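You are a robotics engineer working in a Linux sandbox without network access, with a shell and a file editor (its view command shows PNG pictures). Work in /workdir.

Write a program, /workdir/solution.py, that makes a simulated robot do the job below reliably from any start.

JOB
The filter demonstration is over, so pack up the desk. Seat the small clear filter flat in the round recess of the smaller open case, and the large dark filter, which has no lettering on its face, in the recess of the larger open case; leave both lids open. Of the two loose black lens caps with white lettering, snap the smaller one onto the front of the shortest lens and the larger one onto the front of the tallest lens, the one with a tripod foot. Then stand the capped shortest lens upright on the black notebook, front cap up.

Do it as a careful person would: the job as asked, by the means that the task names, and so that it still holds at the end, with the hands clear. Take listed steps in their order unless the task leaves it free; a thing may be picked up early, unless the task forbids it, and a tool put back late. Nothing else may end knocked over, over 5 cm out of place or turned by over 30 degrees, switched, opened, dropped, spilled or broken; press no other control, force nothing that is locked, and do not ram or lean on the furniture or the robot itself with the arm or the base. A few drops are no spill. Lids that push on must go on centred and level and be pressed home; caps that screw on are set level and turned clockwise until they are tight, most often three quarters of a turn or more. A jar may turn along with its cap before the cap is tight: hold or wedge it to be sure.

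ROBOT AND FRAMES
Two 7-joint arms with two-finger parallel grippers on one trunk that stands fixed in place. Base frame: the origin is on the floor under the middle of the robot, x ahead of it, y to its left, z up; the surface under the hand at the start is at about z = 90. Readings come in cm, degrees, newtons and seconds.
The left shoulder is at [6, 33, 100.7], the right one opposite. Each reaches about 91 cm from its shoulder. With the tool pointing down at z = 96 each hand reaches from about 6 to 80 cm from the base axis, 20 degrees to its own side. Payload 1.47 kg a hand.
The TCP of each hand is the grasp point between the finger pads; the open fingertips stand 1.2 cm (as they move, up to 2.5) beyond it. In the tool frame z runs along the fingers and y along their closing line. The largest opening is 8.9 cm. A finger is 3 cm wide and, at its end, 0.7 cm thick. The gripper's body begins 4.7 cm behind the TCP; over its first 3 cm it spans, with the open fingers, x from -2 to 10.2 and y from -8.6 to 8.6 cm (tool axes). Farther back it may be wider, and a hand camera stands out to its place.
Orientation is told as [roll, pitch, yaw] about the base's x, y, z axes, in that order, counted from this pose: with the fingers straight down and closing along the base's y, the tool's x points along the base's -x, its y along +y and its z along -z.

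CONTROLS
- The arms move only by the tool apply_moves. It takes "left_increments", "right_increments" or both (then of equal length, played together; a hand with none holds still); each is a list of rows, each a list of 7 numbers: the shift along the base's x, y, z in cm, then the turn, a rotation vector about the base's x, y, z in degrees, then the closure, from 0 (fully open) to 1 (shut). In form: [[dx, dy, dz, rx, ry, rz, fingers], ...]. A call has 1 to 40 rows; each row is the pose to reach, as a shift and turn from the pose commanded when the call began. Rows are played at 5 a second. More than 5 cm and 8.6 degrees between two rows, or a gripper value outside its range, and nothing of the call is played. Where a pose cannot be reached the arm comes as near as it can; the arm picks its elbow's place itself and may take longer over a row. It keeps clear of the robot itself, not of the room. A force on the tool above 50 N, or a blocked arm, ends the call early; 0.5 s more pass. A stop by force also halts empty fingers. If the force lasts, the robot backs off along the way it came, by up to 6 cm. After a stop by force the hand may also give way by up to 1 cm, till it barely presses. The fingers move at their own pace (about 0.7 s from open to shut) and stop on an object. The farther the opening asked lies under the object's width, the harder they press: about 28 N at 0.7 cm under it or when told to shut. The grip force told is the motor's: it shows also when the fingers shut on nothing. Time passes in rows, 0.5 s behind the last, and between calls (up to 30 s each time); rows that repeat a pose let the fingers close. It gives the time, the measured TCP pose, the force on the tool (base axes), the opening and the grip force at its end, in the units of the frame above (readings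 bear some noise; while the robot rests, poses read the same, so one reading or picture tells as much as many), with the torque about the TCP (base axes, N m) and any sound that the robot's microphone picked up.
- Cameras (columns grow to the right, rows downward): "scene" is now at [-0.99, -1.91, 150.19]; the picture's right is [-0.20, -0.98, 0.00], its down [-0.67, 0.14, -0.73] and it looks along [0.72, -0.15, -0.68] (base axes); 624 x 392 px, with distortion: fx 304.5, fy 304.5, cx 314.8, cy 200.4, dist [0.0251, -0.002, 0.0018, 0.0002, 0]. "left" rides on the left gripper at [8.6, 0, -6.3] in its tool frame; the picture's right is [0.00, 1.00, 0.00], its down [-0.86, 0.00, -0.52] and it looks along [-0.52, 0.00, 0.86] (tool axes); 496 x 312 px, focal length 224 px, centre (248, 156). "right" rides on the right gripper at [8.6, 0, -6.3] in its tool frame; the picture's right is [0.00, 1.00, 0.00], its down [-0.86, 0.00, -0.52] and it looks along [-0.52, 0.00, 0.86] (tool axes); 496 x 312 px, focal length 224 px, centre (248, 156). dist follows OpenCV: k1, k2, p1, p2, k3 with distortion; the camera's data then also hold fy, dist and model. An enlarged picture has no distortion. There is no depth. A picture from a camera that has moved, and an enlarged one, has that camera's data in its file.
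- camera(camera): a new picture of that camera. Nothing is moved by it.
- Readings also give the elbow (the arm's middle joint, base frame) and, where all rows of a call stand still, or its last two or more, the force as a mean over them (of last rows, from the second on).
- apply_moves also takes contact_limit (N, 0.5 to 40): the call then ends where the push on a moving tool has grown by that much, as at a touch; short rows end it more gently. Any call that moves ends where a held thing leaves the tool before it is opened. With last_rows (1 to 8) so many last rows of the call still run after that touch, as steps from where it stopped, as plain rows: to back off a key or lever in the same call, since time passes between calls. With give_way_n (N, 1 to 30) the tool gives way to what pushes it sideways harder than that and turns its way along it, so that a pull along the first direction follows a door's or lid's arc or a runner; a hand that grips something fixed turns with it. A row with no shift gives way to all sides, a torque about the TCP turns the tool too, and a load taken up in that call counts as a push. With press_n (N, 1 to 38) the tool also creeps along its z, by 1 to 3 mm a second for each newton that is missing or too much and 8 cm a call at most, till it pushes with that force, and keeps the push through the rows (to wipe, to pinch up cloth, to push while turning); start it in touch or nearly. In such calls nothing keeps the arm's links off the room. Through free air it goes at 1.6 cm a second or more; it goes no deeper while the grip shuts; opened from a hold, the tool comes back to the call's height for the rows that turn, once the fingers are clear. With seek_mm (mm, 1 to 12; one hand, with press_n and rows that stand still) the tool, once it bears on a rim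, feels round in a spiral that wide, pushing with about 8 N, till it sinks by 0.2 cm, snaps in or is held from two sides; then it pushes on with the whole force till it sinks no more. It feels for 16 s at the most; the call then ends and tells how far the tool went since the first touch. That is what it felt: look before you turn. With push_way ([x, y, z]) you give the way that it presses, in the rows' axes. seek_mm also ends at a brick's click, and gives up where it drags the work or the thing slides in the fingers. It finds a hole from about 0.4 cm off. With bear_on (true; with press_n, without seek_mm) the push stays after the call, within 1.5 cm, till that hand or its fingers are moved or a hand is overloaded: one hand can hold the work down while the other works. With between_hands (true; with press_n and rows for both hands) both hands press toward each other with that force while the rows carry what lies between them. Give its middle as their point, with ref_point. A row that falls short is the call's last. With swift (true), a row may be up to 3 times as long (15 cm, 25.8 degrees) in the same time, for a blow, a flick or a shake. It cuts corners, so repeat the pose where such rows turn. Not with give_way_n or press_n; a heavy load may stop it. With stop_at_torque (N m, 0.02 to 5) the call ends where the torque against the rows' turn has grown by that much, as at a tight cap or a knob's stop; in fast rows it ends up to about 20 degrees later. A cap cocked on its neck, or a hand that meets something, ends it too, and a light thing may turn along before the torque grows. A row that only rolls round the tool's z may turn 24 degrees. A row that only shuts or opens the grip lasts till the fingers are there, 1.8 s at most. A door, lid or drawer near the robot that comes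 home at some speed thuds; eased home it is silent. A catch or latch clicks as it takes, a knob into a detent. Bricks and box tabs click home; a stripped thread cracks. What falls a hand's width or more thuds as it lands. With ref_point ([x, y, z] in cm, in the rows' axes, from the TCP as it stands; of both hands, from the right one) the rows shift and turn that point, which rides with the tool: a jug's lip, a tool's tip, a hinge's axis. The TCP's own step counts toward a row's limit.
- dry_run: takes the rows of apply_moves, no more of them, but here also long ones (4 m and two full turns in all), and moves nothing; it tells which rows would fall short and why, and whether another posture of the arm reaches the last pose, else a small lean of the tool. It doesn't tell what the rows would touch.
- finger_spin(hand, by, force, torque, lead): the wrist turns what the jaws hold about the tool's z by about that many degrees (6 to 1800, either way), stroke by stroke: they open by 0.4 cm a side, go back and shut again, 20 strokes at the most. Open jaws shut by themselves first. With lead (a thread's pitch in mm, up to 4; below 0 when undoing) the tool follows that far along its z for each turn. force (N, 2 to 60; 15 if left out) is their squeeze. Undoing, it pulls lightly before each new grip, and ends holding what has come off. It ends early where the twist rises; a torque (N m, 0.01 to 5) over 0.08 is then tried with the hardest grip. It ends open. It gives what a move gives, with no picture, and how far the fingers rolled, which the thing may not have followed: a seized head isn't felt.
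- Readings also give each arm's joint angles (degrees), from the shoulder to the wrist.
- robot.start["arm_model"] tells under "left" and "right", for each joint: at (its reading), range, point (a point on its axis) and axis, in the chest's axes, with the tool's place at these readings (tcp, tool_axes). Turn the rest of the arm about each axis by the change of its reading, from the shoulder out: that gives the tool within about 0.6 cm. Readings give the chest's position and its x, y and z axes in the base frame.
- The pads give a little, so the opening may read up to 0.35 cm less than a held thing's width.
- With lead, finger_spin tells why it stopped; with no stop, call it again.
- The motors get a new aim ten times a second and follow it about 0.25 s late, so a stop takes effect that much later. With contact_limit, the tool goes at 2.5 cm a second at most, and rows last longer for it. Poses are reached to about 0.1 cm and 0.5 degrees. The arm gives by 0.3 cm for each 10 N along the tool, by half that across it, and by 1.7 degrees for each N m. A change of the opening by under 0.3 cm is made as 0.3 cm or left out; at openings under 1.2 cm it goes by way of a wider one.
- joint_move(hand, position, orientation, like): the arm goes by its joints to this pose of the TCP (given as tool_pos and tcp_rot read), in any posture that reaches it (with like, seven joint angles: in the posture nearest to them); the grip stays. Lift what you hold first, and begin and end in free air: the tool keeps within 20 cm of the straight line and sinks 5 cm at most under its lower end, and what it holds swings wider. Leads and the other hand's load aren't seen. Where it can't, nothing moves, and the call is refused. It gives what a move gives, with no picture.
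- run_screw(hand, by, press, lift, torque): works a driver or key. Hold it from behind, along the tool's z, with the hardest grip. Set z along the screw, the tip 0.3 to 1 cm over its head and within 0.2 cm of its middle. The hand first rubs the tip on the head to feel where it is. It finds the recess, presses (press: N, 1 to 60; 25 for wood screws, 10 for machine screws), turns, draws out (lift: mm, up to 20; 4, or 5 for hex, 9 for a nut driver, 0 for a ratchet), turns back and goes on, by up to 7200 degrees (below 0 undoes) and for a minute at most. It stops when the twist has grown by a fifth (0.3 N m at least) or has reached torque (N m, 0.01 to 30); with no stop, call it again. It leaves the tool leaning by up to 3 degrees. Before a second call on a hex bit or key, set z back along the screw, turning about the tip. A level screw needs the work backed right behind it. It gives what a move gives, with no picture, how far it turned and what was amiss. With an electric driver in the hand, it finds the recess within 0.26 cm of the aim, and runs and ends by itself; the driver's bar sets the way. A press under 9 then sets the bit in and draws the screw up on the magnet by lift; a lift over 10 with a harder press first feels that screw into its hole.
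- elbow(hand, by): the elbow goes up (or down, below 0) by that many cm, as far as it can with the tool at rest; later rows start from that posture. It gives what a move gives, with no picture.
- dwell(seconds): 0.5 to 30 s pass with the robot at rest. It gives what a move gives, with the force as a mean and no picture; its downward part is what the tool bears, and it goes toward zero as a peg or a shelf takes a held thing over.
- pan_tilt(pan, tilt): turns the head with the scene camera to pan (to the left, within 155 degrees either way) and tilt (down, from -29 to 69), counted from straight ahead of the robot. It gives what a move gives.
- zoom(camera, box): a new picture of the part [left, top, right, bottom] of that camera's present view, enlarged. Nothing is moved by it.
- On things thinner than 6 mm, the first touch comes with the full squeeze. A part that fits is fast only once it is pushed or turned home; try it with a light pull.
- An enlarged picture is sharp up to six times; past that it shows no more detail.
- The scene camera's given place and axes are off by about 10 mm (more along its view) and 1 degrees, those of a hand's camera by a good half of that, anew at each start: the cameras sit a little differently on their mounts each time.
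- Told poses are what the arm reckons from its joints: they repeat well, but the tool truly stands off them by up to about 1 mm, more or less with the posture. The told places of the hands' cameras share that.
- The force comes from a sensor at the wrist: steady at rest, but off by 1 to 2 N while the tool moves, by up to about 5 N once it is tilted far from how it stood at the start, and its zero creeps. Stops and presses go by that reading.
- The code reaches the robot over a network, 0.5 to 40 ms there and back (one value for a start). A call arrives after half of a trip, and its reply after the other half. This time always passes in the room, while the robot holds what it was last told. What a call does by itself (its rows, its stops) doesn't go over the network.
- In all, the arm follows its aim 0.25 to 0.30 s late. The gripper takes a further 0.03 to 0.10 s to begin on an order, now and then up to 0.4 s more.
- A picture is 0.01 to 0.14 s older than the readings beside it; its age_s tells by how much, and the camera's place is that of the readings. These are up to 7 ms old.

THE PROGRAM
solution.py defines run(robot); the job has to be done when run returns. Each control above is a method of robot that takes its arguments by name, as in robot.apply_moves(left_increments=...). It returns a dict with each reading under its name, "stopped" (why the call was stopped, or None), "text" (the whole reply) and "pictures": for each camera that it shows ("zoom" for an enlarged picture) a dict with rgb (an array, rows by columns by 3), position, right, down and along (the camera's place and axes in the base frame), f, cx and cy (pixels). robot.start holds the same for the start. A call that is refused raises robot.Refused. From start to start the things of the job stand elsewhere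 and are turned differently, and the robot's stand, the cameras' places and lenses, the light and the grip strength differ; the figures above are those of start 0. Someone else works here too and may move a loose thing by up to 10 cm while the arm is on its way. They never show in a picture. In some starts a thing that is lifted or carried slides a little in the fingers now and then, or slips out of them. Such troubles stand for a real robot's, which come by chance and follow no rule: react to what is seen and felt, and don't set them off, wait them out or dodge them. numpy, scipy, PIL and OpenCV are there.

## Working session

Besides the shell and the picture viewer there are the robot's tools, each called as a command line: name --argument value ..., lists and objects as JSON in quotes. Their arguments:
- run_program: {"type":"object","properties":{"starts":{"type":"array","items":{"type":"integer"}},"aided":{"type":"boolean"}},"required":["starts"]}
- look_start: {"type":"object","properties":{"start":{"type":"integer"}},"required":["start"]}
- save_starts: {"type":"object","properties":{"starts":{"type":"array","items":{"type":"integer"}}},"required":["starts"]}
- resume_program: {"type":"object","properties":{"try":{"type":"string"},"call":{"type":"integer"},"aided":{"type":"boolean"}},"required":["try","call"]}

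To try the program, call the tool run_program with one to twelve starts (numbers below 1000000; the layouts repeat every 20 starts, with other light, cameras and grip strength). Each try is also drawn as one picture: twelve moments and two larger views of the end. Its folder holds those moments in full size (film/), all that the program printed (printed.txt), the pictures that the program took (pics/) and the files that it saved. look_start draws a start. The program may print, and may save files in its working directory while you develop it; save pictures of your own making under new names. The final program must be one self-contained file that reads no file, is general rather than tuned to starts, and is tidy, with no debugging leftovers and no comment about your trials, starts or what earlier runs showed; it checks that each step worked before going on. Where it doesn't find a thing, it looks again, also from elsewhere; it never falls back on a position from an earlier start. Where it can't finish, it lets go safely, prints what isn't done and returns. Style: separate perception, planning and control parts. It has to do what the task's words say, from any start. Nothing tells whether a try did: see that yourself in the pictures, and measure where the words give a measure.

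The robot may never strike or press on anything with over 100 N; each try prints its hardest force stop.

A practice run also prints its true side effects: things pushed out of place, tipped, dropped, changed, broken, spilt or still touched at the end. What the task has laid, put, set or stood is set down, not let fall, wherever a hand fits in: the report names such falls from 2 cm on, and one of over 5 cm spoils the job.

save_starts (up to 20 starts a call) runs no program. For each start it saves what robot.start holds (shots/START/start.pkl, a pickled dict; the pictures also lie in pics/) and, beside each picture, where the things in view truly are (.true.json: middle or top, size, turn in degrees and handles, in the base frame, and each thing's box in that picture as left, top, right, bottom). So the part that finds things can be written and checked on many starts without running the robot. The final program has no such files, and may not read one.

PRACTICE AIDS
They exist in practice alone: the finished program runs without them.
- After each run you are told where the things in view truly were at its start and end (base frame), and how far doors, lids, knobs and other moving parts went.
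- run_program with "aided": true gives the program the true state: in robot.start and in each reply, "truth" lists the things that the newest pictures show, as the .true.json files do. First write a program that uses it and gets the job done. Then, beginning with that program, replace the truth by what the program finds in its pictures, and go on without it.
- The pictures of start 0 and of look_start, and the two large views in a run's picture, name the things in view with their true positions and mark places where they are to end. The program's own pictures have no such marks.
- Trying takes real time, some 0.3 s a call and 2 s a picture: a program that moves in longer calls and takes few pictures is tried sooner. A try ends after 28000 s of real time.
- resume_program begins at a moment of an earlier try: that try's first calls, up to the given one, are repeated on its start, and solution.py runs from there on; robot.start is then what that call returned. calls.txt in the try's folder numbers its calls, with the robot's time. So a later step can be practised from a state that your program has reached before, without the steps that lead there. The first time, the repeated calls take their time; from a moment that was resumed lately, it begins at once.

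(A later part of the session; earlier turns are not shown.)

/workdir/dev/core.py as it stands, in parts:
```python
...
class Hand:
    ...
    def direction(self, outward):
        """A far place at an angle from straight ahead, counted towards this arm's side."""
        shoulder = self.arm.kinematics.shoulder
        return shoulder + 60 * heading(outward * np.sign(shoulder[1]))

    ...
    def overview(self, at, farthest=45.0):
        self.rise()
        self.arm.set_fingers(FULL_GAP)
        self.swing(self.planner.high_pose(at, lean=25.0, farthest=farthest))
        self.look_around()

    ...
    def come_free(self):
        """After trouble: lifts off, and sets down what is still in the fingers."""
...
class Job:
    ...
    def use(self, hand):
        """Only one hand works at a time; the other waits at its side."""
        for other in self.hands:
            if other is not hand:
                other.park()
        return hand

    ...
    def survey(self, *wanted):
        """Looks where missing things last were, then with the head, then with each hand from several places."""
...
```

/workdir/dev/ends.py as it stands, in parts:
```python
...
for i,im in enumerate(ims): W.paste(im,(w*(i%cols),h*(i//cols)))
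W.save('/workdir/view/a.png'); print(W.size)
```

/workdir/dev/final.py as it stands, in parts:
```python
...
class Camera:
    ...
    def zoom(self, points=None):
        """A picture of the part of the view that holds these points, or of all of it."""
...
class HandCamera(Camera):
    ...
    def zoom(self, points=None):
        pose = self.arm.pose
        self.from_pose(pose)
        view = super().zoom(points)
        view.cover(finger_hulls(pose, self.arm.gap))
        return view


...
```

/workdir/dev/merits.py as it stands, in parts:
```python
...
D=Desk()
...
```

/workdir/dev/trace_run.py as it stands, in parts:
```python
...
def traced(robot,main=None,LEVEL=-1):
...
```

```bash
cd /workdir; cp solution.py dev/final_073.py; cat > solution.py <<'E'
import sys; sys.path.insert(0,'/workdir/dev')
from trace_run import *
def main(robot):
    J=core.Job(robot); D=J.desk
    J.hands[0].come_free()
    J.survey(D['tall lens'],D['short lens'])
    for f in range(3):
        J.failures=f
        for hand,(outward,far) in product(J.hands,J.LOOKOUTS):
            try: J.use(hand).overview(hand.direction(outward+(0,14,-14)[f]),far)
            except core.Trouble as t: print(f,hand.side,outward,far,t)
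    print('cap',D['large cap'].found,D['large cap'].at)
def run(robot): traced(robot,main)
E
cat src/b2_things.py | sed -n 60,330p
```

```text
        return self.at + about(UP, self.yaw) @ [x, y, z]

    def box(self, x, y, z):
        return np.array([self.offset(*corner) for corner in product(x, y, z)])

    def hulls(self, grown=0.0):
        """What it hides in a picture, as sets of points."""
        a, b = np.add(self.half, grown)
        if self.kind in ("case", "book"):
            return [self.box((-a, a), (-b, b), (0, self.shape.height))]
        hulls = self.shape.hulls(self.at, self.up, grown)
        if self.shape is TALL_LENS:
            hulls += [self.box((0, 7.8), (-1.1, 1.1), (6.2, 7.9)), self.box((7.1, 7.9), (-1.7, 1.7), (6.2, 14.1))]
        return hulls


RECESS_FLOOR, CASE_WALL = 0.32, 0.38
CAP_SKIRT, CAP_HEIGHT = 0.28, 0.45
RIM, LETTERING = 0.4, 0.06
FOOT_YAWS, FOOT_KNOWN = np.arange(0, 360, 3.0), 0.6
SHORT_LENS = Shape([(0, 3.17), (1.4, 3.2), (2.7, 3.5), (4.3, 3.62), (4.3, 3.68), (5.5, 3.67), (5.5, 3.48), (6.0, 3.48),
                    (6.0, 3.2), (6.3, 3.2)])
MIDDLE_LENS = Shape([(0, 3.2), (1.4, 3.3), (4, 4.1), (12.5, 4.2)])
TALL_LENS = Shape([(0, 3.12), (1.4, 3.3), (3.5, 3.5), (4, 3.78), (6, 3.8), (6.5, 4.16), (15, 4.22), (18, 4.3),
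                   (21, 4.33), (21, 4.21), (22.2, 4.21)])


def filter_shape(radius, height):
    return Shape([(0, radius - 0.09), (0.2, radius - 0.09), (0.2, radius), (height, radius)])


def cap_shape(radius):
    return Shape([(0, radius - 0.21), (CAP_SKIRT, radius - 0.21), (CAP_SKIRT, radius), (0.63, radius),
                  (0.73, radius - 0.08)])


def recess_shape(radius):
    return Shape([(0, radius), (0.25, radius)], hollow=True)


def desk_things():
    """The things, in the order in which they are best told from one another."""
    return [Thing("notebook", "book", Shape([(0, 13), (1.3, 13)]), half=(10.5, 7.75)),
            Thing("tall lens", "lens", TALL_LENS),
            Thing("spare lens", "lens", MIDDLE_LENS),
            Thing("large case", "case", recess_shape(4.04), half=(4.85, 4.5)),
            Thing("small case", "case", recess_shape(3.09), half=(3.9, 3.55)),
            Thing("short lens", "lens", SHORT_LENS),
            Thing("large cap", "cap", cap_shape(3.96)),
            Thing("dark filter", "dark filter", filter_shape(3.935, 0.72)),
            Thing("small cap", "cap", cap_shape(3.01)),
            Thing("clear filter", "clear filter", filter_shape(2.99, 0.67))]


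def ramp(values, zero, one):
    return np.clip((values - zero) / (one - zero), 0, 1)


def mean_seen(values, least=0.5):
    """The mean over the last axis of what is not NaN; NaN where too little is left."""
    seen = np.isfinite(values).sum(-1)
    return np.where(seen >= max(1, least * values.shape[-1]), np.nansum(values, -1) / np.maximum(seen, 1), np.nan)


@dataclass(frozen=True)
class Match:
    """A thing as a picture seems to show it, and whether all of it is in the picture."""
    quality: float
    guess: Thing
    whole: bool


class Search:
    """Scores places on the desk for each kind of thing, by how dark, white or wooden a picture is around them."""

    def __init__(self, view, desk_height):
        self.view, self.desk_height = view, desk_height
        red, green, blue = np.moveaxis(cv2.GaussianBlur(view.rgb, (0, 0), 0.6), -1, 0)
        wood = (red - blue > 0.17 * (red + blue)) & (green > 0.7 * red) & (red > 50) & (view.covered == 0)
        self.desk = np.zeros(red.shape, np.uint8)
        self.maps = {name: np.full(red.shape, np.nan, np.float32) for name in ("light", "dark", "white", "wood")}
        if wood.mean() < 0.03:
            return
        wood &= red > 0.5 * np.median(red[wood])
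        _, patches, sizes, _ = cv2.connectedComponentsWithStats(cv2.erode(np.uint8(wood), np.ones((3, 3))))
        large = np.flatnonzero(sizes[1:, -1] > 0.1 * sizes[1:, -1].max(initial=0)) + 1
        if len(large):
            cv2.fillConvexPoly(self.desk, cv2.convexHull(cv2.findNonZero(np.uint8(np.isin(patches, large)))), 1)
        nearby = [cv2.resize(cv2.GaussianBlur(cv2.resize(np.float32(part), (62, 39), interpolation=cv2.INTER_AREA),
                                              (0, 0), 3), view.size) for part in (red * wood, wood)]
        level = red * (nearby[1] + 0.01) / (nearby[0] + 0.01 * np.median(red[wood]))
        bluish = (blue + 4) / (red + 8) / np.median(blue[wood] / red[wood])
        grey = ramp(bluish, 1.3, 1.65)
        dark = np.maximum(ramp(level, 0.45, 0.3), grey * ramp(level, 0.65, 0.5))
        white = grey * ramp(level, 0.5, 0.65)
        wall = ramp(bluish, 2.8, 3.4) * (self.desk == 0)
        hidden = np.where(view.covered > 0, np.nan, 0)
        maps = dict(light=np.log(red + green + 20), dark=dark * (1 - wall), white=white, wood=1 - dark - white)
        self.maps = {name: np.float32(values + hidden) for name, values in maps.items()}
        self.maps["light"][self.desk == 0] = self.maps["wood"][self.desk == 0] = np.nan

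    def leave_out(self, thing, grown=0.2):
        """What a known thing takes up in the picture no longer counts for or against any other."""
        taken = self.view.hull_mask(thing.hulls(grown)) > 0
        for values in self.maps.values():
            values[taken] = np.nan

    def read(self, name, points):
        if not len(points):
            return np.zeros(points.shape[:-1])
        return self.view.sample(self.maps[name], self.view.project(points))

    def places(self, step, near=None, within=None):
        """A grid of the places on the desk that are in the picture."""
        middle, within = (np.array([45.0, 0.0]), 90.0) if within is None else (near, within)
        ticks = np.arange(-within, within + step / 2, step)
        x, y = np.meshgrid(middle[0] + ticks, middle[1] + ticks)
        grid = np.stack([x, y, np.full_like(x, self.desk_height)], -1)
        inside = (self.view.sample(self.desk, self.view.project(grid), 0) > 0) & (self.view.depth(grid) > 3)
        return grid[inside & (np.hypot(x - middle[0], y - middle[1]) <= within)]

    def ring(self, name, places, radius, z, count=24):
        return self.read(name, places[:, None] + radius * heading_ring(count) + z * UP)

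    def step_across(self, lighter, darker):
        return mean_seen(np.clip((np.minimum.reduce(lighter) - np.minimum.reduce(darker)) / 0.6, -0.5, 1), 0.45)

    def score_disc(self, thing, places):
        r = thing.shape.radius
        outside = np.maximum(*(self.ring("light", places, r + 0.55, z) for z in (0.0, 0.8)))
        edge = self.step_across([outside], [self.ring("light", places, r - 0.45, 0.4)])
        face = np.hstack([self.ring("wood", places, share * r, 0.4, 12) for share in (0.45, 0.75)])
        return edge * (1 - mean_seen(face))

    def score_hoop(self, thing, places):
        r = thing.shape.radius
        edge = self.step_across([self.ring("light", places, r + gap, 0.35) for gap in (-1.2, 0.8)],
                                [self.ring("light", places, r + gap, 0.35) for gap in (-0.35, -0.1, 0.1)])
        return edge if thing.fallen else edge * np.sqrt(mean_seen(self.ring("wood", places, r + 1.0, 0.2), 0.3))

    def score_case(self, thing, places):
        r = thing.shape.radius
        edge = self.step_across([self.ring("light", places, r - 0.55, 0.4)],
                                [self.ring("light", places, r + gap, 0.5) for gap in (0.05, 0.3)])
        corners = np.sort(np.nan_to_num(self.ring("dark", places, 1.25 * r, 0.4), nan=0.5))[:, -6:].mean(1)
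        return edge * (1 - mean_seen(self.ring("wood", places, 0.6 * r, 0.4))) * corners

    def score_lens(self, thing, places):
        """The inside of the expected silhouette should be dark, and wood should lie all round it."""
        view, shape = self.view, thing.shape
        away = places - view.at
        away[:, 2] = 0
        away /= np.linalg.norm(away, axis=1, keepdims=True) + 1e-9
        sideways = np.cross(UP, away)

        def read(name, grown):
            heights = np.linspace(0.12, 0.88, 6) * shape.height
            spots = [(side, z) for z in heights for side in (-90, 90)]
            spots += [(a, shape.height - 0.5) for a in range(-75, 76, 25)] + [(a, 0.5) for a in range(120, 241, 30)]
            angle, z = np.radians([a for a, _ in spots])[:, None], np.array([z for _, z in spots])
            points = places[:, None] + z[:, None] * UP + (np.interp(z, *shape.corners.T)[:, None] + grown) * (
                np.cos(angle) * away[:, None] + np.sin(angle) * sideways[:, None])
            values = self.read(name, points)
            if grown > 0:
                for height, radius in shape.corners[[len(shape.corners) // 2, -1]]:
                    level = view.at + (points - view.at) * ((self.desk_height + height - view.at[2])
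                                                            / (points[..., 2:] - view.at[2]))
                    values[np.linalg.norm((level - places[:, None])[..., :2], axis=-1) < radius + 0.3] = np.nan
            return values

        inside = mean_seen(np.hstack([read("dark", -0.8), read("dark", -2.2)]), 0.7)
        return ramp(inside, 0.4, 1) * ramp(mean_seen(read("wood", 0.9), 0.3), 0.3, 1)

    def score_book(self, thing, places, yaw, shown=0.6):
        def read(name, grown, z):
            (a, b), ticks = np.add(thing.half, grown), np.linspace(-0.85, 0.85, 6)
            spots = [spot for t in ticks for side in (-1, 1) for spot in ((a * t, b * side, z), (a * side, b * t, z))]
            return mean_seen(self.read(name, places[:, None] + np.array(spots) @ about(UP, yaw).T), shown)

        return (1 - read("wood", -0.7, 0.7)) * (1 - read("wood", -4.0, 1.3)) * read("wood", 1.2, 0.7)

    def candidates(self, thing, near=None, within=None):
        """The best few places for a thing, as (score, place, yaw), best first."""
        places = self.places(dict(book=1.5, lens=0.8).get(thing.kind, 0.4), near, within)
        if thing.kind == "clear filter":
            rings = [self.ring("light", places, radius, 0.35, 12) for radius in (1.7, 2.85, 4.0)]
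            places = places[self.step_across(rings[::2], rings[1:2]) > 0.1]
        else:
            places = places[mean_seen(self.ring("wood", places, 1.8, 0.4, 6), 0.3) < 0.45]
        yaws = np.arange(0, 180, 7.5) if thing.kind == "book" else [0.0]
        scores = np.array([self.score(thing, places, yaw) for yaw in yaws]).reshape(len(yaws), -1)
        found = []
        while len(found) < 4 and scores.max(initial=0) > 0.2:
            turn, place = np.unravel_index(scores.argmax(), scores.shape)
            found.append(self.sharpen(thing, places[place], yaws[turn]))
            scores[:, np.linalg.norm(places - places[place], axis=1) < thing.shape.radius] = 0
        return sorted(found, key=lambda candidate: -candidate[0])

    def score(self, thing, places, yaw):
        if thing.kind == "book":
            return np.nan_to_num(self.score_book(thing, places, yaw))
        method = {"lens": self.score_lens, "case": self.score_case, "clear filter": self.score_hoop}
        return np.nan_to_num(method.get(thing.kind, self.score_disc)(thing, places))

    def sharpen(self, thing, place, yaw):
        """The middle of the plateau of scores around a candidate."""
        ticks = np.linspace(-1, 1, 9) * dict(book=1.6, lens=1.0).get(thing.kind, 0.5)
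        places = place + np.array([(x, y, 0) for x in ticks for y in ticks])
        yaws = yaw + (np.linspace(-6, 6, 7) if thing.kind == "book" else np.zeros(1))
        scores = np.array([self.score(thing, places, turn) for turn in yaws])
        weights = np.maximum(scores - 0.95 * scores.max(), 0) + 1e-12
        weights /= weights.sum()
        return float(scores.max()), weights.sum(0) @ places + thing.rest_height * UP, float(weights.sum(1) @ yaws)

    def match(self, thing, within, least=None):
        """The best match for a thing near its place or, wholly in the picture, anywhere; or None."""
        least = least or (0.6 if thing.shape is TALL_LENS else 0.7)
        for score, at, yaw in self.candidates(thing, thing.at, within):
            guess = replace(thing, at=at, up=UP, yaw=yaw if thing.kind == "book" else thing.yaw)
            whole = self.view.shows(np.vstack(guess.hulls()))
            if score >= least and (whole or within) and (support := self.outline_support(guess, least)):
                return Match(score * support, guess, whole)
        return None

    def outline_support(self, guess, least):
        """How well a round thing's outline fits, or 0 if that or its lettering is wrong; moves the guess onto it."""
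        view = self.view
        if guess.kind == "book":
            return 0.8
        found = fit(guess.shape, [view], guess.at, height=0.5, reaches=(0.9, 0.5, 0.3))
        if guess.shape is TALL_LENS and found.support < 0.6:
            wider = fit(guess.shape, [view], guess.at, height=0.5, reaches=(2.0, 0.9, 0.5, 0.3))
            found = wider if wider.support > 0.6 else found
        if found.seen < 0.45 or found.support < least - (0.25 if guess.kind == "lens" else 0.1):
            return 0.0
        if guess.kind == "dark filter" or guess.kind == "cap" and not (guess.fallen or guess.face_down):
            if (lettering(view, replace(guess, at=found.at)) > LETTERING) != (guess.kind == "cap"):
                return 0.0
        lift = guess.shape.height * UP
        guess.at = view.on_plane(view.project(found.at + lift), guess.top[2]) - lift
        return found.support

    def lid_direction(self, case):
        """The dark tray has four corners, and the lid beside it bears a white label."""
        (a, b), yaws = case.half, np.arange(0, 360, 2.0)
        turns = np.array([about(UP, yaw) for yaw in yaws])

        def read(name, spots):
            points = case.at + np.einsum("tij,pj->tpi", turns, spots)
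            return np.nan_to_num(self.read(name, points), nan=0.4).mean(1)

        corners = [(x * (a - back), y * (b - side), 0.1) for x in (-1, 1) for y in (-1, 1)
                   for back, side in ((0.7, 0.7), (0.7, 1.3), (1.3, 0.7))]
        label = [(x * a, y * b, 0.3) for x in (1.3, 1.8, 2.3, 2.8) for y in (-0.7, -0.3, 0.1)]
        clear = [(x * a, y * b, 0.3) for x in (1.3, 2.0, 2.8) for y in (-1.15, 0.55)]
        scores = read("dark", corners) + read("white", label) - 0.5 * read("white", clear)
        return float(yaws[gaussian_filter1d(scores, 1.5, mode="wrap").argmax()])

    def foot_votes(self, lens):
        """For each direction, whether a lens's tripod foot shows there (1), is hidden (0) or is not there (-1)."""
        barrel = self.view.hull_mask(lens.shape.hulls(lens.at, UP, 0.4)) > 0
        dark = np.where(barrel, np.nan, self.maps["dark"]).astype(np.float32)
        foot = [(7.5, y, z) for y in (-1.1, 0, 1.1) for z in (7, 9, 11, 13)]
        foot += [(x, y, 7.1) for x in (5, 5.8, 6.6) for y in (-0.5, 0.5)]
        points = lens.at + np.einsum("tij,pj->tpi", np.array([about(UP, yaw) for yaw in FOOT_YAWS]), foot)
        values = self.view.sample(dark, self.view.project(points))
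        return gaussian_filter1d(np.nan_to_num(2 * values - 1).mean(1), 1.0, mode="wrap")


def light_strokes(view, disc, extent=0.75):
    """A grid in the plane of a disc's face, in radii, and what stands out as thin and light at its points."""
```

resume_program --try "073_start2013" --call 637 --aided true

```text
start 2013: the program ran to its end; ended at 1009 s after 0 calls; force stops 0; side effects: tele cap is still touched; tele cap was dropped, not set down; picture: runs/074_start2013/film.png
truly, at the start (base frame, cm): 58mm UV filter middle [36.7, 8.2, 90.3], turned 56.0 degrees; 58mm UV filter case top [55.4, 24.2, 90.3], turned -98.0 degrees; 77mm polarizing filter middle [39.2, 6.9, 90.9], turned -90.0 degrees; 77mm polarizing filter case top [54.0, 7.0, 90.3], turned 90.0 degrees; standard prime lens middle [48.0, -6.0, 93.6], turned -90.0 degrees; telephoto zoom lens middle [52.0, 35.0, 101.5], turned -90.0 degrees; standard prime rear cap middle [48.0, -6.0, 90.7], turned -90.0 degrees; notebook middle [52.4, -24.1, 90.6], turned 17.0 degrees; standard lens focus ring middle [48.0, -6.0, 94.9], turned to 0.0 degrees (shut 0.0, open 110.0); standard prime front cap middle [37.0, -9.0, 90.4], turned -90.0 degrees; 77mm polarizer ring middle [39.2, 6.9, 91.3], turned to -0.0 degrees (shut 0.0, open 360.0); telephoto lens focus ring middle [52.0, 35.0, 107.3], turned to 0.0 degrees (shut 0.0, open 110.0); 77mm polarizing filter case middle [54.0, 7.0, 90.4], turned 90.0 degrees; telephoto lens zoom ring middle [52.0, 35.0, 102.5], turned to 0.0 degrees (shut 0.0, open 80.0)
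truly, at the end (base frame, cm): 58mm UV filter middle [56.8, 20.5, 90.7], turned 87.0 degrees; 58mm UV filter case top [56.8, 20.5, 90.3], turned -98.0 degrees; 77mm polarizing filter middle [54.0, 7.2, 90.5], turned -53.0 degrees; 77mm polarizing filter case top [54.0, 7.1, 90.3], turned 89.0 degrees; standard prime lens middle [47.8, -6.2, 93.6], turned -90.0 degrees; telephoto zoom lens middle [51.9, 35.0, 101.5], turned -91.0 degrees; standard prime rear cap middle [47.8, -6.2, 90.7], turned -90.0 degrees; notebook middle [52.4, -24.1, 90.6], turned 17.0 degrees; telephoto lens focus ring middle [51.9, 35.0, 107.3], turned to 0.0 degrees (shut 0.0, open 110.0); telephoto lens zoom ring middle [51.9, 35.0, 102.5], turned to 0.0 degrees (shut 0.0, open 80.0); tripod collar middle [51.9, 33.6, 97.2], turned to 0.0 degrees (shut 0.0, open 90.0); telephoto zoom rear cap middle [51.9, 35.0, 90.7], turned -91.0 degrees; 58mm UV filter case lid middle [49.0, 21.6, 90.5], turned to 175.0 degrees (shut 0.0, open 175.0); 58mm UV filter case middle [56.8, 20.5, 90.4], turned -98.0 degrees; 77mm polarizer ring middle [54.0, 7.2, 90.9], turned to -0.1 degrees (shut 0.0, open 360.0); 77mm polarizing filter case middle [54.0, 7.1, 90.4], turned 89.0 degrees
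truly, parts that move: standard lens focus ring turns from 0 (shut) to 110 (open) degrees: 0 at the start, 0 to 0 on the way, 0 at the end; 77mm polarizer ring turns from 0 (shut) to 360 (open) degrees: -0 at the start, -0.1 to -0 on the way, -0.1 at the end; telephoto lens focus ring turns from 0 (shut) to 110 (open) degrees: 0 at the start, 0 to 0 on the way, 0 at the end; telephoto lens zoom ring turns from 0 (shut) to 80 (open) degrees: 0 at the start, 0 to 0 on the way, 0 at the end; tripod collar turns from 0 (shut) to 90 (open) degrees: 0 at the start, 0 to 0 on the way, 0 at the end; 58mm UV filter case lid turns from 0 (shut) to 175 (open) degrees: 175 at the start, 175 to 175 on the way, 175 at the end; 77mm polarizing filter case lid turns from 0 (shut) to 175 (open) degrees: 175 at the start, 175 to 175 on the way, 175 at the end; 58mm neutral density filter case lid turns from 0 (shut) to 175 (open) degrees: -0 at the start, -0 to -0 on the way, -0 at the end
Traceback (most recent call last):
  File "/workdir/dev/trace_run.py", line 40, in traced
    try: (main or full_run)(rec)
         ~~~~~~~~~~~~~~~~~~^^^^^
  File "solution.py", line 4, in main
    J=core.Job(robot); D=J.desk
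  File "/workdir/dev/core.py", line 2114, in __init__
    self.head = Camera(self.link, "scene")
                ~~~~~~^^^^^^^^^^^^^^^^^^^^
  File "/workdir/dev/core.py", line 1532, in __init__
    first = link.robot.start["pictures"][name]
            ~~~~~~~~~~~~~~~~~~~~~~~~~~~~^^^^^^
KeyError: 'scene'

cpu 0 pics 0
```

```bash
cd /workdir; cat > solution.py <<'E'
import sys; sys.path.insert(0,'/workdir/dev')
from trace_run import *
def main(robot):
    J=core.Job(robot); D=J.desk
    J.survey(D['tall lens'],D['short lens'])
    for f in range(3):
        J.failures=f
        for hand,(outward,far) in product(J.hands,J.LOOKOUTS):
            try: J.use(hand).overview(hand.direction(outward+(0,14,-14)[f]),far)
            except core.Trouble as t: print(f,hand.side,outward,far,t)
def run(robot): traced(robot,main)
E
cat src/b2_things.py | sed -n 330,560p
```

```text
    """A grid in the plane of a disc's face, in radii, and what stands out as thin and light at its points."""
    x, y = np.meshgrid(*[np.arange(-extent, extent + 0.01, 0.01875)] * 2)
    grid = np.dstack([x, y, 0 * x])
    pixels = view.project(disc.top + disc.shape.radius * grid @ leaning(disc.up).T)
    light = cv2.GaussianBlur(np.log(view.sample(view.rgb, pixels, 999.0).sum(-1) + 30), (0, 0), 1.0)
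    return grid, cv2.morphologyEx(light, cv2.MORPH_TOPHAT, cv2.getStructuringElement(cv2.MORPH_ELLIPSE, (17, 17)))


def lettering(view, disc):
    """How much a light line of text stands out across the middle of a dark disc."""
    (grid, strokes), best = light_strokes(view, disc), 0.0
    for angle in range(0, 180, 10):
        along, across = grid @ heading(angle), np.abs(grid @ heading(angle + 90))
        band = [strokes[(across < 0.15) & (abs(along - part) < 0.09)].mean() for part in (-0.3, -0.15, 0.15, 0.3)]
        beside = strokes[(abs(across - 0.45) < 0.075) & (abs(along) < 0.45)].mean()
        best = max(best, float(min(band) - beside))
    return best


def centred_on_text(view, cap):
    """How much a cap's face shows text and nothing around it, and its place with the text in the middle."""
    for _ in range(4):
        grid, strokes = light_strokes(view, cap)
        spread = np.linalg.norm(grid, axis=-1)
        text = np.maximum(strokes[spread < 0.6] - strokes[spread < 0.6].max() / 3, 0) + 1e-9
        cap = replace(cap, at=cap.at + cap.shape.radius * text @ grid[spread < 0.6] / text.sum())
    return lettering(view, cap) - 2 * strokes[(spread > 0.6) & (spread < 0.75)].mean(), cap.at


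def lettered_place(views, cap, within):
    """Where all pictures show a cap's lettering, near a guess and as high as that; or None.

    It has to be plainer than what the glass of an open lens mirrors."""
    reach = within / cap.shape.radius
    grids, maps = zip(*(light_strokes(view, cap, reach + 0.75) for view in views))
    strokes = np.min([cv2.GaussianBlur(values, (0, 0), 13) for values in maps], axis=0)
    peaks = (strokes == maximum_filter(strokes, 21)) & (np.linalg.norm(grids[0], axis=-1) < reach)
    best, place = 1.8 * LETTERING, None
    for peak in grids[0][peaks][np.argsort(-strokes[peaks])[:12]]:
        guess = replace(cap, at=cap.at + cap.shape.radius * peak)
        merits, places = zip(*(centred_on_text(view, guess) for view in views))
        note("lettered", np.round(merits, 2), np.round(places, 1).tolist(), level=1)
        if min(merits) > best and norm(np.ptp(places, axis=0)) < 1.0:
            best, place = min(merits), np.mean(places, axis=0)
    return place


def darkened_place(views, disc, within, others):
    """Where a disc near a guess is dark all over and accounts for most darkness that no other thing does; or None."""
    radius = disc.shape.radius
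    x, y = np.meshgrid(*[np.arange(-within - radius, within + radius, 0.06)] * 2)
    grid, spread, evidence = (disc.at + disc.top) / 2 + np.dstack([x, y, 0 * x]), np.hypot(x, y), []
    for view in views:
        explained = np.zeros_like(view.covered)
        for other in others:
            if other.kind != "clear filter":
                hole = other.shape.mask(view, other.at) if other.kind == "case" else 0
                explained |= view.hull_mask(other.hulls()) > hole
        red = cv2.GaussianBlur(view.rgb[..., 0], (0, 0), 0.6)
        dark = (2 * ramp(red / np.percentile(red, 80), 0.38, 0.24) - 1) * (view.covered == 0)
        evidence.append(view.sample(np.float32(np.where(explained, np.minimum(dark, 0), dark)), view.project(grid), 0))
    opaque = np.float32((spread < radius) & (spread > (radius - RIM) * (disc.kind == "clear filter")))
    scores = cv2.filter2D(np.mean(evidence, axis=0), -1, opaque / opaque.sum()) * (spread < within)
    note("darkened", float(scores.max()), grid[scores == scores.max()][0].round(2), level=1)
    if scores.max() < 0.12:
        return None
    return flat(grid[scores > scores.max() - 0.02].mean(0)) + disc.at[2] * UP


class Desk:
    """What is known of the things on the desk."""
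    FARTHEST_MOVE = 15.0
    PARTLY_SEEN = 3.5

    def __init__(self):
        self.height, self.felt, self.things, self.search, self.seen = 90.0, False, desk_things(), None, []

    def __getitem__(self, name):
        return next(thing for thing in self.things if thing.name == name)

    def present(self, *without):
        return [t for t in self.things if t.at is not None and not t.held and all(t.name != o.name for o in without)]

    def standing(self, *without):
        return [t for t in self.present(*without) if not t.host]

    def set_height(self, height):
        note("desk height", height)
        for thing in self.present():
            thing.at = thing.at + (height - self.height) * UP
        self.height, self.felt = height, True

    def lose(self, thing, place):
        """Notes that a thing has fallen from a place, or may have."""
        thing.fell_from, thing.at, thing.up = place, flat(place) + self.height * UP, UP
        thing.held, thing.host, thing.lost, thing.doubt = False, None, True, 2.0

    def filled(self, thing):
        return any(other.host is thing for other in self.things)

    def take_in(self, view, doubt):
        """Confirms known things in a wide picture, then looks in what is left for the unknown and the moved."""
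        search, open_questions, self.seen = Search(view, self.height), [], []
        for thing in self.things:
            if thing.fallen and thing.shape.low and (match := self.match_fallen(thing, view)):
                self.adopt(search, thing, match, doubt)
        for thing in self.things:
            if thing.held or thing in self.seen or (thing.host and thing.kind != "lens"):
                continue
            if thing.host or (thing.kind == "case" and self.filled(thing)):
                search.leave_out(thing)
            elif thing.at is not None and (match := search.match(thing, min(thing.doubt + doubt + 0.8, 5.0), 0.45)):
                self.adopt(search, thing, match, doubt)
            else:
                open_questions.append(thing)
        while matches := [(match, thing) for thing in open_questions if thing not in self.seen
                          if (match := search.match(thing, self.FARTHEST_MOVE if thing.found else None))]:
            match, thing = max(matches, key=lambda pair: pair[0].quality)
            self.adopt(search, thing, match, doubt)
        for thing in open_questions:
            if thing.found and thing not in self.seen:
                search.leave_out(thing, min(thing.doubt + doubt, 1.0))
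        if view.at[2] > self.height + 28:
            self.search = search
        self.drop_double(self["spare lens"])

    def drop_double(self, lens):
        """Forgets a lens that seems to stand where another does; the picture showed a part of that one."""
        if lens.found and any(t.kind == "lens" and norm(flat(t.at - lens.at)) < lens.width for t in self.present(lens)):
            note("double", lens.name, lens.at.round(1))
            lens.at = None

    def match_fallen(self, thing, view):
        """Looks for a cap or filter near where it fell, also on the cases and the notebook."""
        search = Search(view, self.height)
        for other in self.present(thing):
            if other.kind not in ("case", "book"):
                search.leave_out(other)
        match = search.match(thing, self.FARTHEST_MOVE if thing.lost else thing.doubt + 2.0, 0.5)
        lenses = [other for other in self.present() if other.kind == "lens" and other.found]
        return match if match and all(norm(flat(match.guess.at - lens.at)) > 5 for lens in lenses) else None

    def adopt(self, search, thing, match, doubt):
        """Takes over where a picture shows a thing, unless its place is known better."""
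        guess, calibrated = match.guess, doubt < 1
        doubt = doubt if match.whole else max(doubt, self.PARTLY_SEEN)
        blur = doubt if match.quality > 0.45 else max(doubt, self.PARTLY_SEEN)
        moved = not thing.found or norm(flat(guess.at - thing.at)) > thing.doubt + blur + 0.8
        if moved or doubt <= thing.doubt:
            thing.at, thing.up, thing.yaw, thing.doubt = guess.at, UP, guess.yaw, doubt
            if thing.kind == "case":
                thing.yaw = search.lid_direction(thing)
        if thing.shape is TALL_LENS:
            votes = search.foot_votes(thing) if calibrated else 0.5 * search.foot_votes(guess)
            thing.foot_votes = votes if moved else thing.foot_votes + votes
            thing.yaw = float(FOOT_YAWS[thing.foot_votes.argmax()])
            note("foot", thing.yaw, thing.foot_votes.max(), FOOT_YAWS[votes.argmax()], votes.max(), level=1)
        search.leave_out(replace(guess, yaw=thing.yaw))
        self.seen.append(thing)
        thing.lost = False
        note("seen", thing.name, round(match.quality, 2), guess.at.round(2), round(thing.yaw), "MOVED" * moved, level=1 - moved)

    def lies_flat(self, thing):
        return thing.at[2] - self.height - thing.rest_height < 0.17

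    def recognise(self, thing, view, settle=True):
        """Whether a close picture shows a thing about where it should be; if so, it is put where it shows."""
        freedom = (0.1, 0.05) if thing.kind == "lens" and settle and not thing.fallen else (0.5, 4.0)
        found = fit(thing.shape, [view], thing.at, thing.up, *freedom, (min(thing.doubt, 1.5) + 0.6, 0.6, 0.3, 0.15))
        note("recognise", thing.name, found.at.round(2), round(found.support, 2), round(found.seen, 2), level=1)
        if found.support < 0.5 or found.seen < 0.4:
            return False
        if settle:
            thing.at, thing.up, thing.doubt = found.at, found.up, min(thing.doubt, 0.5)
        return True

    def fix_mount(self, thing, views, mount):
        """Fits a camera's mount to its pictures of one thing, but for its place along the tool."""
        error_before = mount.error.copy()
        found = fit(thing.shape, views, thing.at, UP, 0.02, 5.0 if thing.kind == "case" else 0.05,
                    (1.4, 0.9, 0.5, 0.3, 0.12, 0.08), mount)
        note("mount", mount.error.round(3), thing, found)
        if found.support < 0.6:
            mount.error = error_before
            return False
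        thing.at, thing.up, thing.doubt = found.at, found.up, 0.4
        return True

    def fix_mount_height(self, thing, views, mount):
        """Fits a camera's place along the tool to its pictures of a thing that lies flat."""
        found = fit(thing.shape, views, thing.at, UP, 1.0, reaches=(0.9, 0.5, 0.3, 0.12, 0.08))
        note("mount height", thing, found)
        if found.support > 0.5:
            mount.error[:3] += (self.height + thing.rest_height - found.at[2]) * UP @ views[0].told_axes
        return found.support > 0.5

    def fix_pose(self, thing, views):
        """Fits place, height and tilt to close pictures from several sides, which also show a fallen cap's side."""
        if thing.kind == "cap" and thing.fallen:
            if (max(lettering(view, thing) for view in views) < LETTERING) != thing.face_down:
                thing.turn_over()
        found = max((fit(thing.shape, views, thing.at, thing.up, 0.5, 5.0, (first, first / 2, 0.12, 0.08))
                     for first in (0.6, 0.3)), key=lambda result: result.support)
        level = fit(thing.shape, views, flat(found.at) + (self.height + thing.rest_height) * UP)
        note("measured", thing, found, level)
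        if tilt_of(found.up) < 7 if thing.kind == "lens" else self.lies_flat(replace(thing, at=found.at)):
            found = level
        if found.support < (0.4 if thing.fallen else 0.5):
            return False
        thing.at, thing.up, thing.doubt, thing.lost = found.at, found.up, 0.1, False
        return True

    def fix_place(self, thing, view):
        """Sharpens a measured thing's place by one more picture, unless it is no longer there."""
        found = fit(thing.shape, [view], thing.at, thing.up, reaches=(0.4, 0.15, 0.08))
        note("confirmed", thing, found)
        if found.support < 0.5 or found.support * found.seen < 0.2 or norm(found.at - thing.at) > 0.4:
            return False
        thing.at = found.at
        return True

    def still_there(self, book, view):
        """Whether the part of the notebook that a picture shows is where it was."""
        score = Search(view, self.height).score_book(book, book.at[None], book.yaw, 0.2)[0]
        note("notebook there", score)
        return not score < 0.6

    def cluttered(self, points):
        """For each point, how far the last wide picture shows something unknown there, or no desk (0 to 1)."""
        pixels = self.search.view.project(points[None])
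        dark = np.nan_to_num(self.search.view.sample(self.search.maps["dark"], pixels))
```

run_program --starts '[1173]' --aided true

```text
start 1173: the program ran to its end; ended at 196 s after 136 calls; force stops 0; side effects: none; picture: runs/075_start1173/film.png
truly, at the start (base frame, cm): 58mm UV filter middle [36.7, 8.2, 90.3], turned 56.0 degrees; 58mm UV filter case top [55.4, 24.2, 90.3], turned -98.0 degrees; 77mm polarizing filter middle [39.2, 6.9, 90.9], turned -90.0 degrees; 77mm polarizing filter case top [54.0, 7.0, 90.3], turned 90.0 degrees; standard prime lens middle [48.0, -6.0, 93.6], turned -90.0 degrees; telephoto zoom lens middle [52.0, 35.0, 101.5], turned -90.0 degrees; standard prime rear cap middle [48.0, -6.0, 90.7], turned -90.0 degrees; notebook middle [52.4, -24.1, 90.6], turned 17.0 degrees; standard lens focus ring middle [48.0, -6.0, 94.9], turned to 0.0 degrees (shut 0.0, open 110.0); standard prime front cap middle [37.0, -9.0, 90.4], turned -90.0 degrees; 77mm polarizer ring middle [39.2, 6.9, 91.3], turned to -0.0 degrees (shut 0.0, open 360.0); telephoto lens focus ring middle [52.0, 35.0, 107.3], turned to 0.0 degrees (shut 0.0, open 110.0); telephoto lens zoom ring middle [52.0, 35.0, 102.5], turned to 0.0 degrees (shut 0.0, open 80.0); 77mm polarizing filter case middle [54.0, 7.0, 90.4], turned 90.0 degrees; tripod collar middle [52.0, 33.6, 97.2], turned to 0.0 degrees (shut 0.0, open 90.0); telephoto zoom front cap middle [38.0, 35.0, 90.4], turned -90.0 degrees
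truly, at the end (base frame, cm): 58mm UV filter middle [36.7, 8.2, 90.3], turned 56.0 degrees; 58mm UV filter case top [55.4, 24.2, 90.3], turned -98.0 degrees; 77mm polarizing filter middle [39.2, 6.9, 90.9], turned -90.0 degrees; 77mm polarizing filter case top [54.0, 7.0, 90.3], turned 90.0 degrees; standard prime lens middle [48.0, -6.0, 93.6], turned -90.0 degrees; telephoto zoom lens middle [52.0, 35.0, 101.5], turned -90.0 degrees; standard prime rear cap middle [48.0, -6.0, 90.7], turned -90.0 degrees; notebook middle [52.4, -24.1, 90.6], turned 17.0 degrees; standard prime front cap middle [37.0, -9.0, 90.4], turned -90.0 degrees; 77mm polarizer ring middle [39.2, 6.9, 91.3], turned to -0.0 degrees (shut 0.0, open 360.0); standard lens focus ring middle [48.0, -6.0, 94.9], turned to 0.0 degrees (shut 0.0, open 110.0)
truly, parts that move: standard lens focus ring turns from 0 (shut) to 110 (open) degrees: 0 at the start, 0 to 0 on the way, 0 at the end; 77mm polarizer ring turns from 0 (shut) to 360 (open) degrees: -0 at the start, -0 to -0 on the way, -0 at the end; telephoto lens focus ring turns from 0 (shut) to 110 (open) degrees: 0 at the start, 0 to 0 on the way, 0 at the end; telephoto lens zoom ring turns from 0 (shut) to 80 (open) degrees: 0 at the start, 0 to 0 on the way, 0 at the end; tripod collar turns from 0 (shut) to 90 (open) degrees: 0 at the start, 0 to 0 on the way, 0 at the end; 58mm UV filter case lid turns from 0 (shut) to 175 (open) degrees: 175 at the start, 175 to 175 on the way, 175 at the end; 77mm polarizing filter case lid turns from 0 (shut) to 175 (open) degrees: 175 at the start, 175 to 175 on the way, 175 at the end; 58mm neutral density filter case lid turns from 0 (shut) to 175 (open) degrees: -0 at the start, -0 to -0 on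 the way, -0 at the end
cpu 12 pics 37
```

```bash
cd /workdir; cp dev/final.py solution.py; cat > dev/zooms.py <<'E'
import cv2,glob,os,sys,numpy as np
d,a,b=sys.argv[1],int(sys.argv[2]),int(sys.argv[3])
fs=sorted((int(os.path.basename(f).split('_')[0]),f) for f in glob.glob(f'runs/{d}/pics/*zoom.png'))
fs=[(n,f) for n,f in fs if a<=n<=b]; print([n for n,f in fs])
ims=[]
for n,f in fs[:64]:
    im=cv2.imread(f); h,w=im.shape[:2]; s=min(230/w,146/h); im=cv2.resize(im,None,fx=s,fy=s,interpolation=cv2.INTER_AREA)
    c=np.zeros((147,231,3),np.uint8); c[:im.shape[0],:im.shape[1]]=im; cv2.putText(c,str(n),(3,18),0,0.6,(0,0,255),2); ims.append(c)
while len(ims)%8: ims.append(np.zeros_like(ims[0]))
cv2.imwrite('view/a.png',np.vstack([np.hstack(ims[i:i+8]) for i in range(0,len(ims),8)]))
E
python3 dev/zooms.py 073_start2013 721 1100
```

```text
[723, 726, 729, 733, 737, 740, 743, 746, 749, 752, 755, 758, 762, 765, 768, 771, 774, 777, 780, 784, 787, 790, 794, 797, 800, 803, 806, 809, 812, 816, 819, 822, 825, 828, 832, 835, 838, 841, 845, 848, 851, 854, 857, 860, 863, 867, 870, 873, 876, 880, 883, 886, 890, 893, 896, 899, 902, 905, 908, 911, 914, 918, 921, 924, 927, 930, 933, 937, 940, 943, 946, 950, 953, 956, 959, 962, 965, 968, 972, 975, 978, 981, 984, 988, 991, 994, 997, 1001, 1004, 1007, 1010, 1013, 1016, 1019, 1022, 1025, 1028, 1032, 1035, 1041, 1044, 1048, 1051, 1054, 1068]
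```

View /workdir/view/a.png

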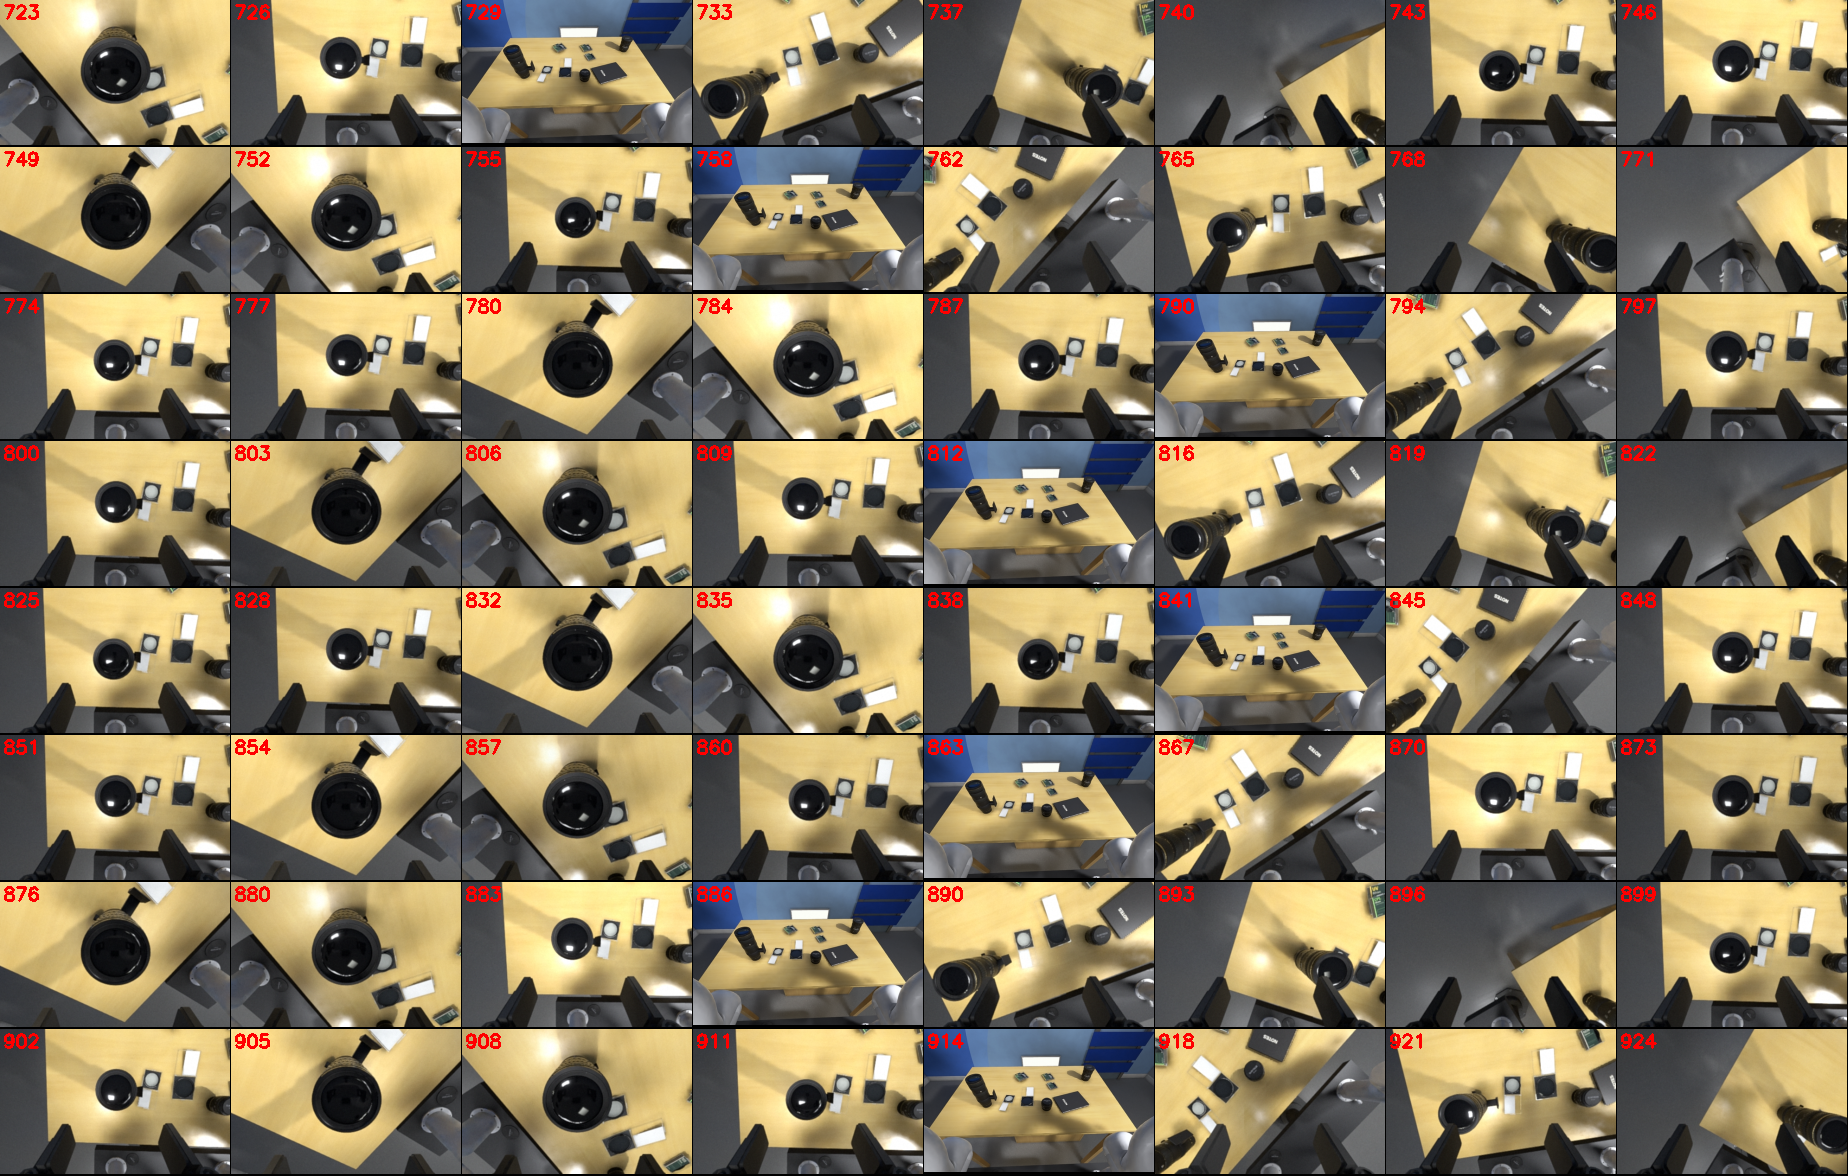

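```bash
cd /workdir; cat runs/073_start2013/pics/794_zoom.json | head -c 700; echo; sed -n 1,59p src/b2_things.py; grep -n "^class Mount" -A75 src/b1_views.py | cut -d- -f2-; grep -n "def landing_places" -A14 src/c_plan.py
```

```text
{"position": [47.06, 4.29, 133.35], "right": [-0.5739, -0.8189, -0.0022], "down": [-0.8141, 0.5703, 0.1095], "along": [-0.0884, 0.0646, -0.9939], "f": 224.3, "cx": 248.0, "cy": 156.0, "age_s": 0.056}
# ======================================================================================
# Perception: the things of the job, and finding them in a picture
# ======================================================================================

@dataclass(eq=False)
class Thing:
    """A thing and its place: the middle of its underside (of a case: of the recess's floor).

    The yaw points to a case's lid, along the notebook or to a lens's tripod foot, for which all pictures vote.
    The doubt is how far the place may be off, home where a case stood before the robot pushed it, and the host
    what the thing has been put on.  A thing that fell from the fingers may lie on anything, till it is seen to lie
    flat on the desk again.
    """
    name: str
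    kind: str
    shape: Shape
    half: tuple = (0.0, 0.0)
    at: np.ndarray = None
    up: np.ndarray = field(default_factory=UP.copy)
    yaw: float = 0.0
    foot_votes: np.ndarray = field(default_factory=lambda: np.zeros(len(FOOT_YAWS)))
    doubt: float = np.inf
    home: np.ndarray = None
    misses: int = 0
    held: bool = False
    lost: bool = False
    fell_from: np.ndarray = None
    face_down: bool = False
    host: "Thing" = None

    @property
    def found(self):
        return self.at is not None and not self.lost

    @property
    def fallen(self):
        return self.fell_from is not None

    @property
    def strayed(self):
        return norm(flat(self.at - self.home))

    @property
    def rest_height(self):
        return RECESS_FLOOR if self.kind == "case" else 0.0

    @property
    def width(self):
        return 2 * self.shape.radius

    @property
    def top(self):
        return self.at + self.shape.height * self.up

    def turn_over(self):
        self.face_down = not self.face_down
        self.shape = Shape([(self.shape.height - z, radius) for z, radius in self.shape.corners[::-1]])

    def offset(self, x, y, z=0.0):
5:class Mount:
    """How a camera truly sits against its told place: a shift (cm) and a turn (rad) in its own axes.

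    The gains undo its colour cast; they bring the desk in a first picture to the colour of wood."""
    WOOD = np.array([1.0, 0.86, 0.53])

    def __init__(self, picture):
        colours = cv2.GaussianBlur(np.asarray(picture["rgb"], np.float32), (0, 0), 1.5).reshape(-1, 3)
        warmth = colours[:, 0] - colours[:, 2]
        desk = np.median(colours[warmth >= np.percentile(warmth, 95)], axis=0) + 1
        self.error, self.gains = np.zeros(6), np.float32(self.WOOD * desk[0] / desk)


class View:
    """A picture without distortion, and its camera."""

    def __init__(self, picture, mount):
        self.rgb = np.asarray(picture["rgb"], np.float32) * mount.gains
        self.size = self.rgb.shape[1::-1]
        self.f, self.centre = float(picture["f"]), np.array([picture["cx"], picture["cy"]], float) - 0.5
        self.told_at = np.array(picture["position"], float)
        u, _, v = np.linalg.svd(np.array([picture["right"], picture["down"], picture["along"]], float).T)
        self.told_axes, self.mount = u @ v, mount
        self.covered = np.zeros(self.rgb.shape[:2], np.uint8)

    def frame(self, error=None):
        error = self.mount.error if error is None else error
        return self.told_at + self.told_axes @ error[:3], self.told_axes @ Rotation.from_rotvec(error[3:]).as_matrix()

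    @property
    def at(self):
        return self.frame()[0]

    def depth(self, points):
        at, axes = self.frame()
        return (points - at) @ axes[:, 2]

    def project(self, points):
        at, axes = self.frame()
        local = (points - at) @ axes
        return self.centre + self.f * local[..., :2] / np.maximum(local[..., 2:], 0.5)

    def shows(self, points):
        return bool((np.abs(self.project(points) - self.centre) < self.centre).all())

    def rays(self, pixels, error=None):
        at, axes = self.frame(error)
        return at, np.concatenate([(pixels - self.centre) / self.f, np.ones_like(pixels[..., :1])], -1) @ axes.T

    def on_plane(self, pixels, z):
        at, rays = self.rays(np.asarray(pixels, float))
        return at + rays * ((z - at[2]) / rays[..., 2:])

    def sample(self, image, pixels, outside=np.nan):
        """Values of an image (of this picture's size) at pixels given as an array [..., n, 2]."""
        grid = np.clip(pixels, -9, 9999).reshape(-1, pixels.shape[-2], 2).astype(np.float32)
        values = [cv2.remap(image, part, None, cv2.INTER_LINEAR, borderMode=cv2.BORDER_CONSTANT,
                            borderValue=(outside,) * 4) for part in np.array_split(grid, len(grid) // 30000 + 1)]
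        return np.concatenate(values).reshape(pixels.shape[:-1] + image.shape[2:])

    def hull_mask(self, point_sets):
        """The pixels that the convex hulls of some sets of points take up."""
        mask = np.zeros(self.rgb.shape[:2], np.uint8)
        for points in point_sets:
            points = points[self.depth(points) > 0.5]
            if len(points) > 2:
                pixels = np.clip(self.project(points) * 8, -1e5, 1e5).astype(np.int32)
                cv2.fillConvexPoly(mask, cv2.convexHull(pixels), 1, shift=3)
        return mask

    def cover(self, point_sets):
        """Marks what is hidden behind the robot or another body."""
        self.covered |= self.hull_mask(point_sets)


def ball_hulls(balls):
247:def landing_places(desk, thing):
248-    """The dark things on which a fallen thing may have come to lie, the nearest first."""
249-    kinds = {"cap": ("lens", "case"), "lens": ("book",)}.get(thing.kind, ("case",))
250-    bases = [(obstacles_of(base)[0].plan_distance(thing.fell_from), base) for base in desk.standing(thing)
251-             if base.kind in kinds and base.name != "spare lens" and thing.fell_from[2] > base.top[2] - 1]
252-    return [base for apart, base in sorted(bases, key=lambda pair: pair[0]) if apart < 8]
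253-
254-
255-@dataclass(frozen=True)
256-class Station:
257-    """A tool pose at which the fingers work, and how good it is."""
258-    merit: float
259-    grip: Grip
260-    pose: Pose
261-
```

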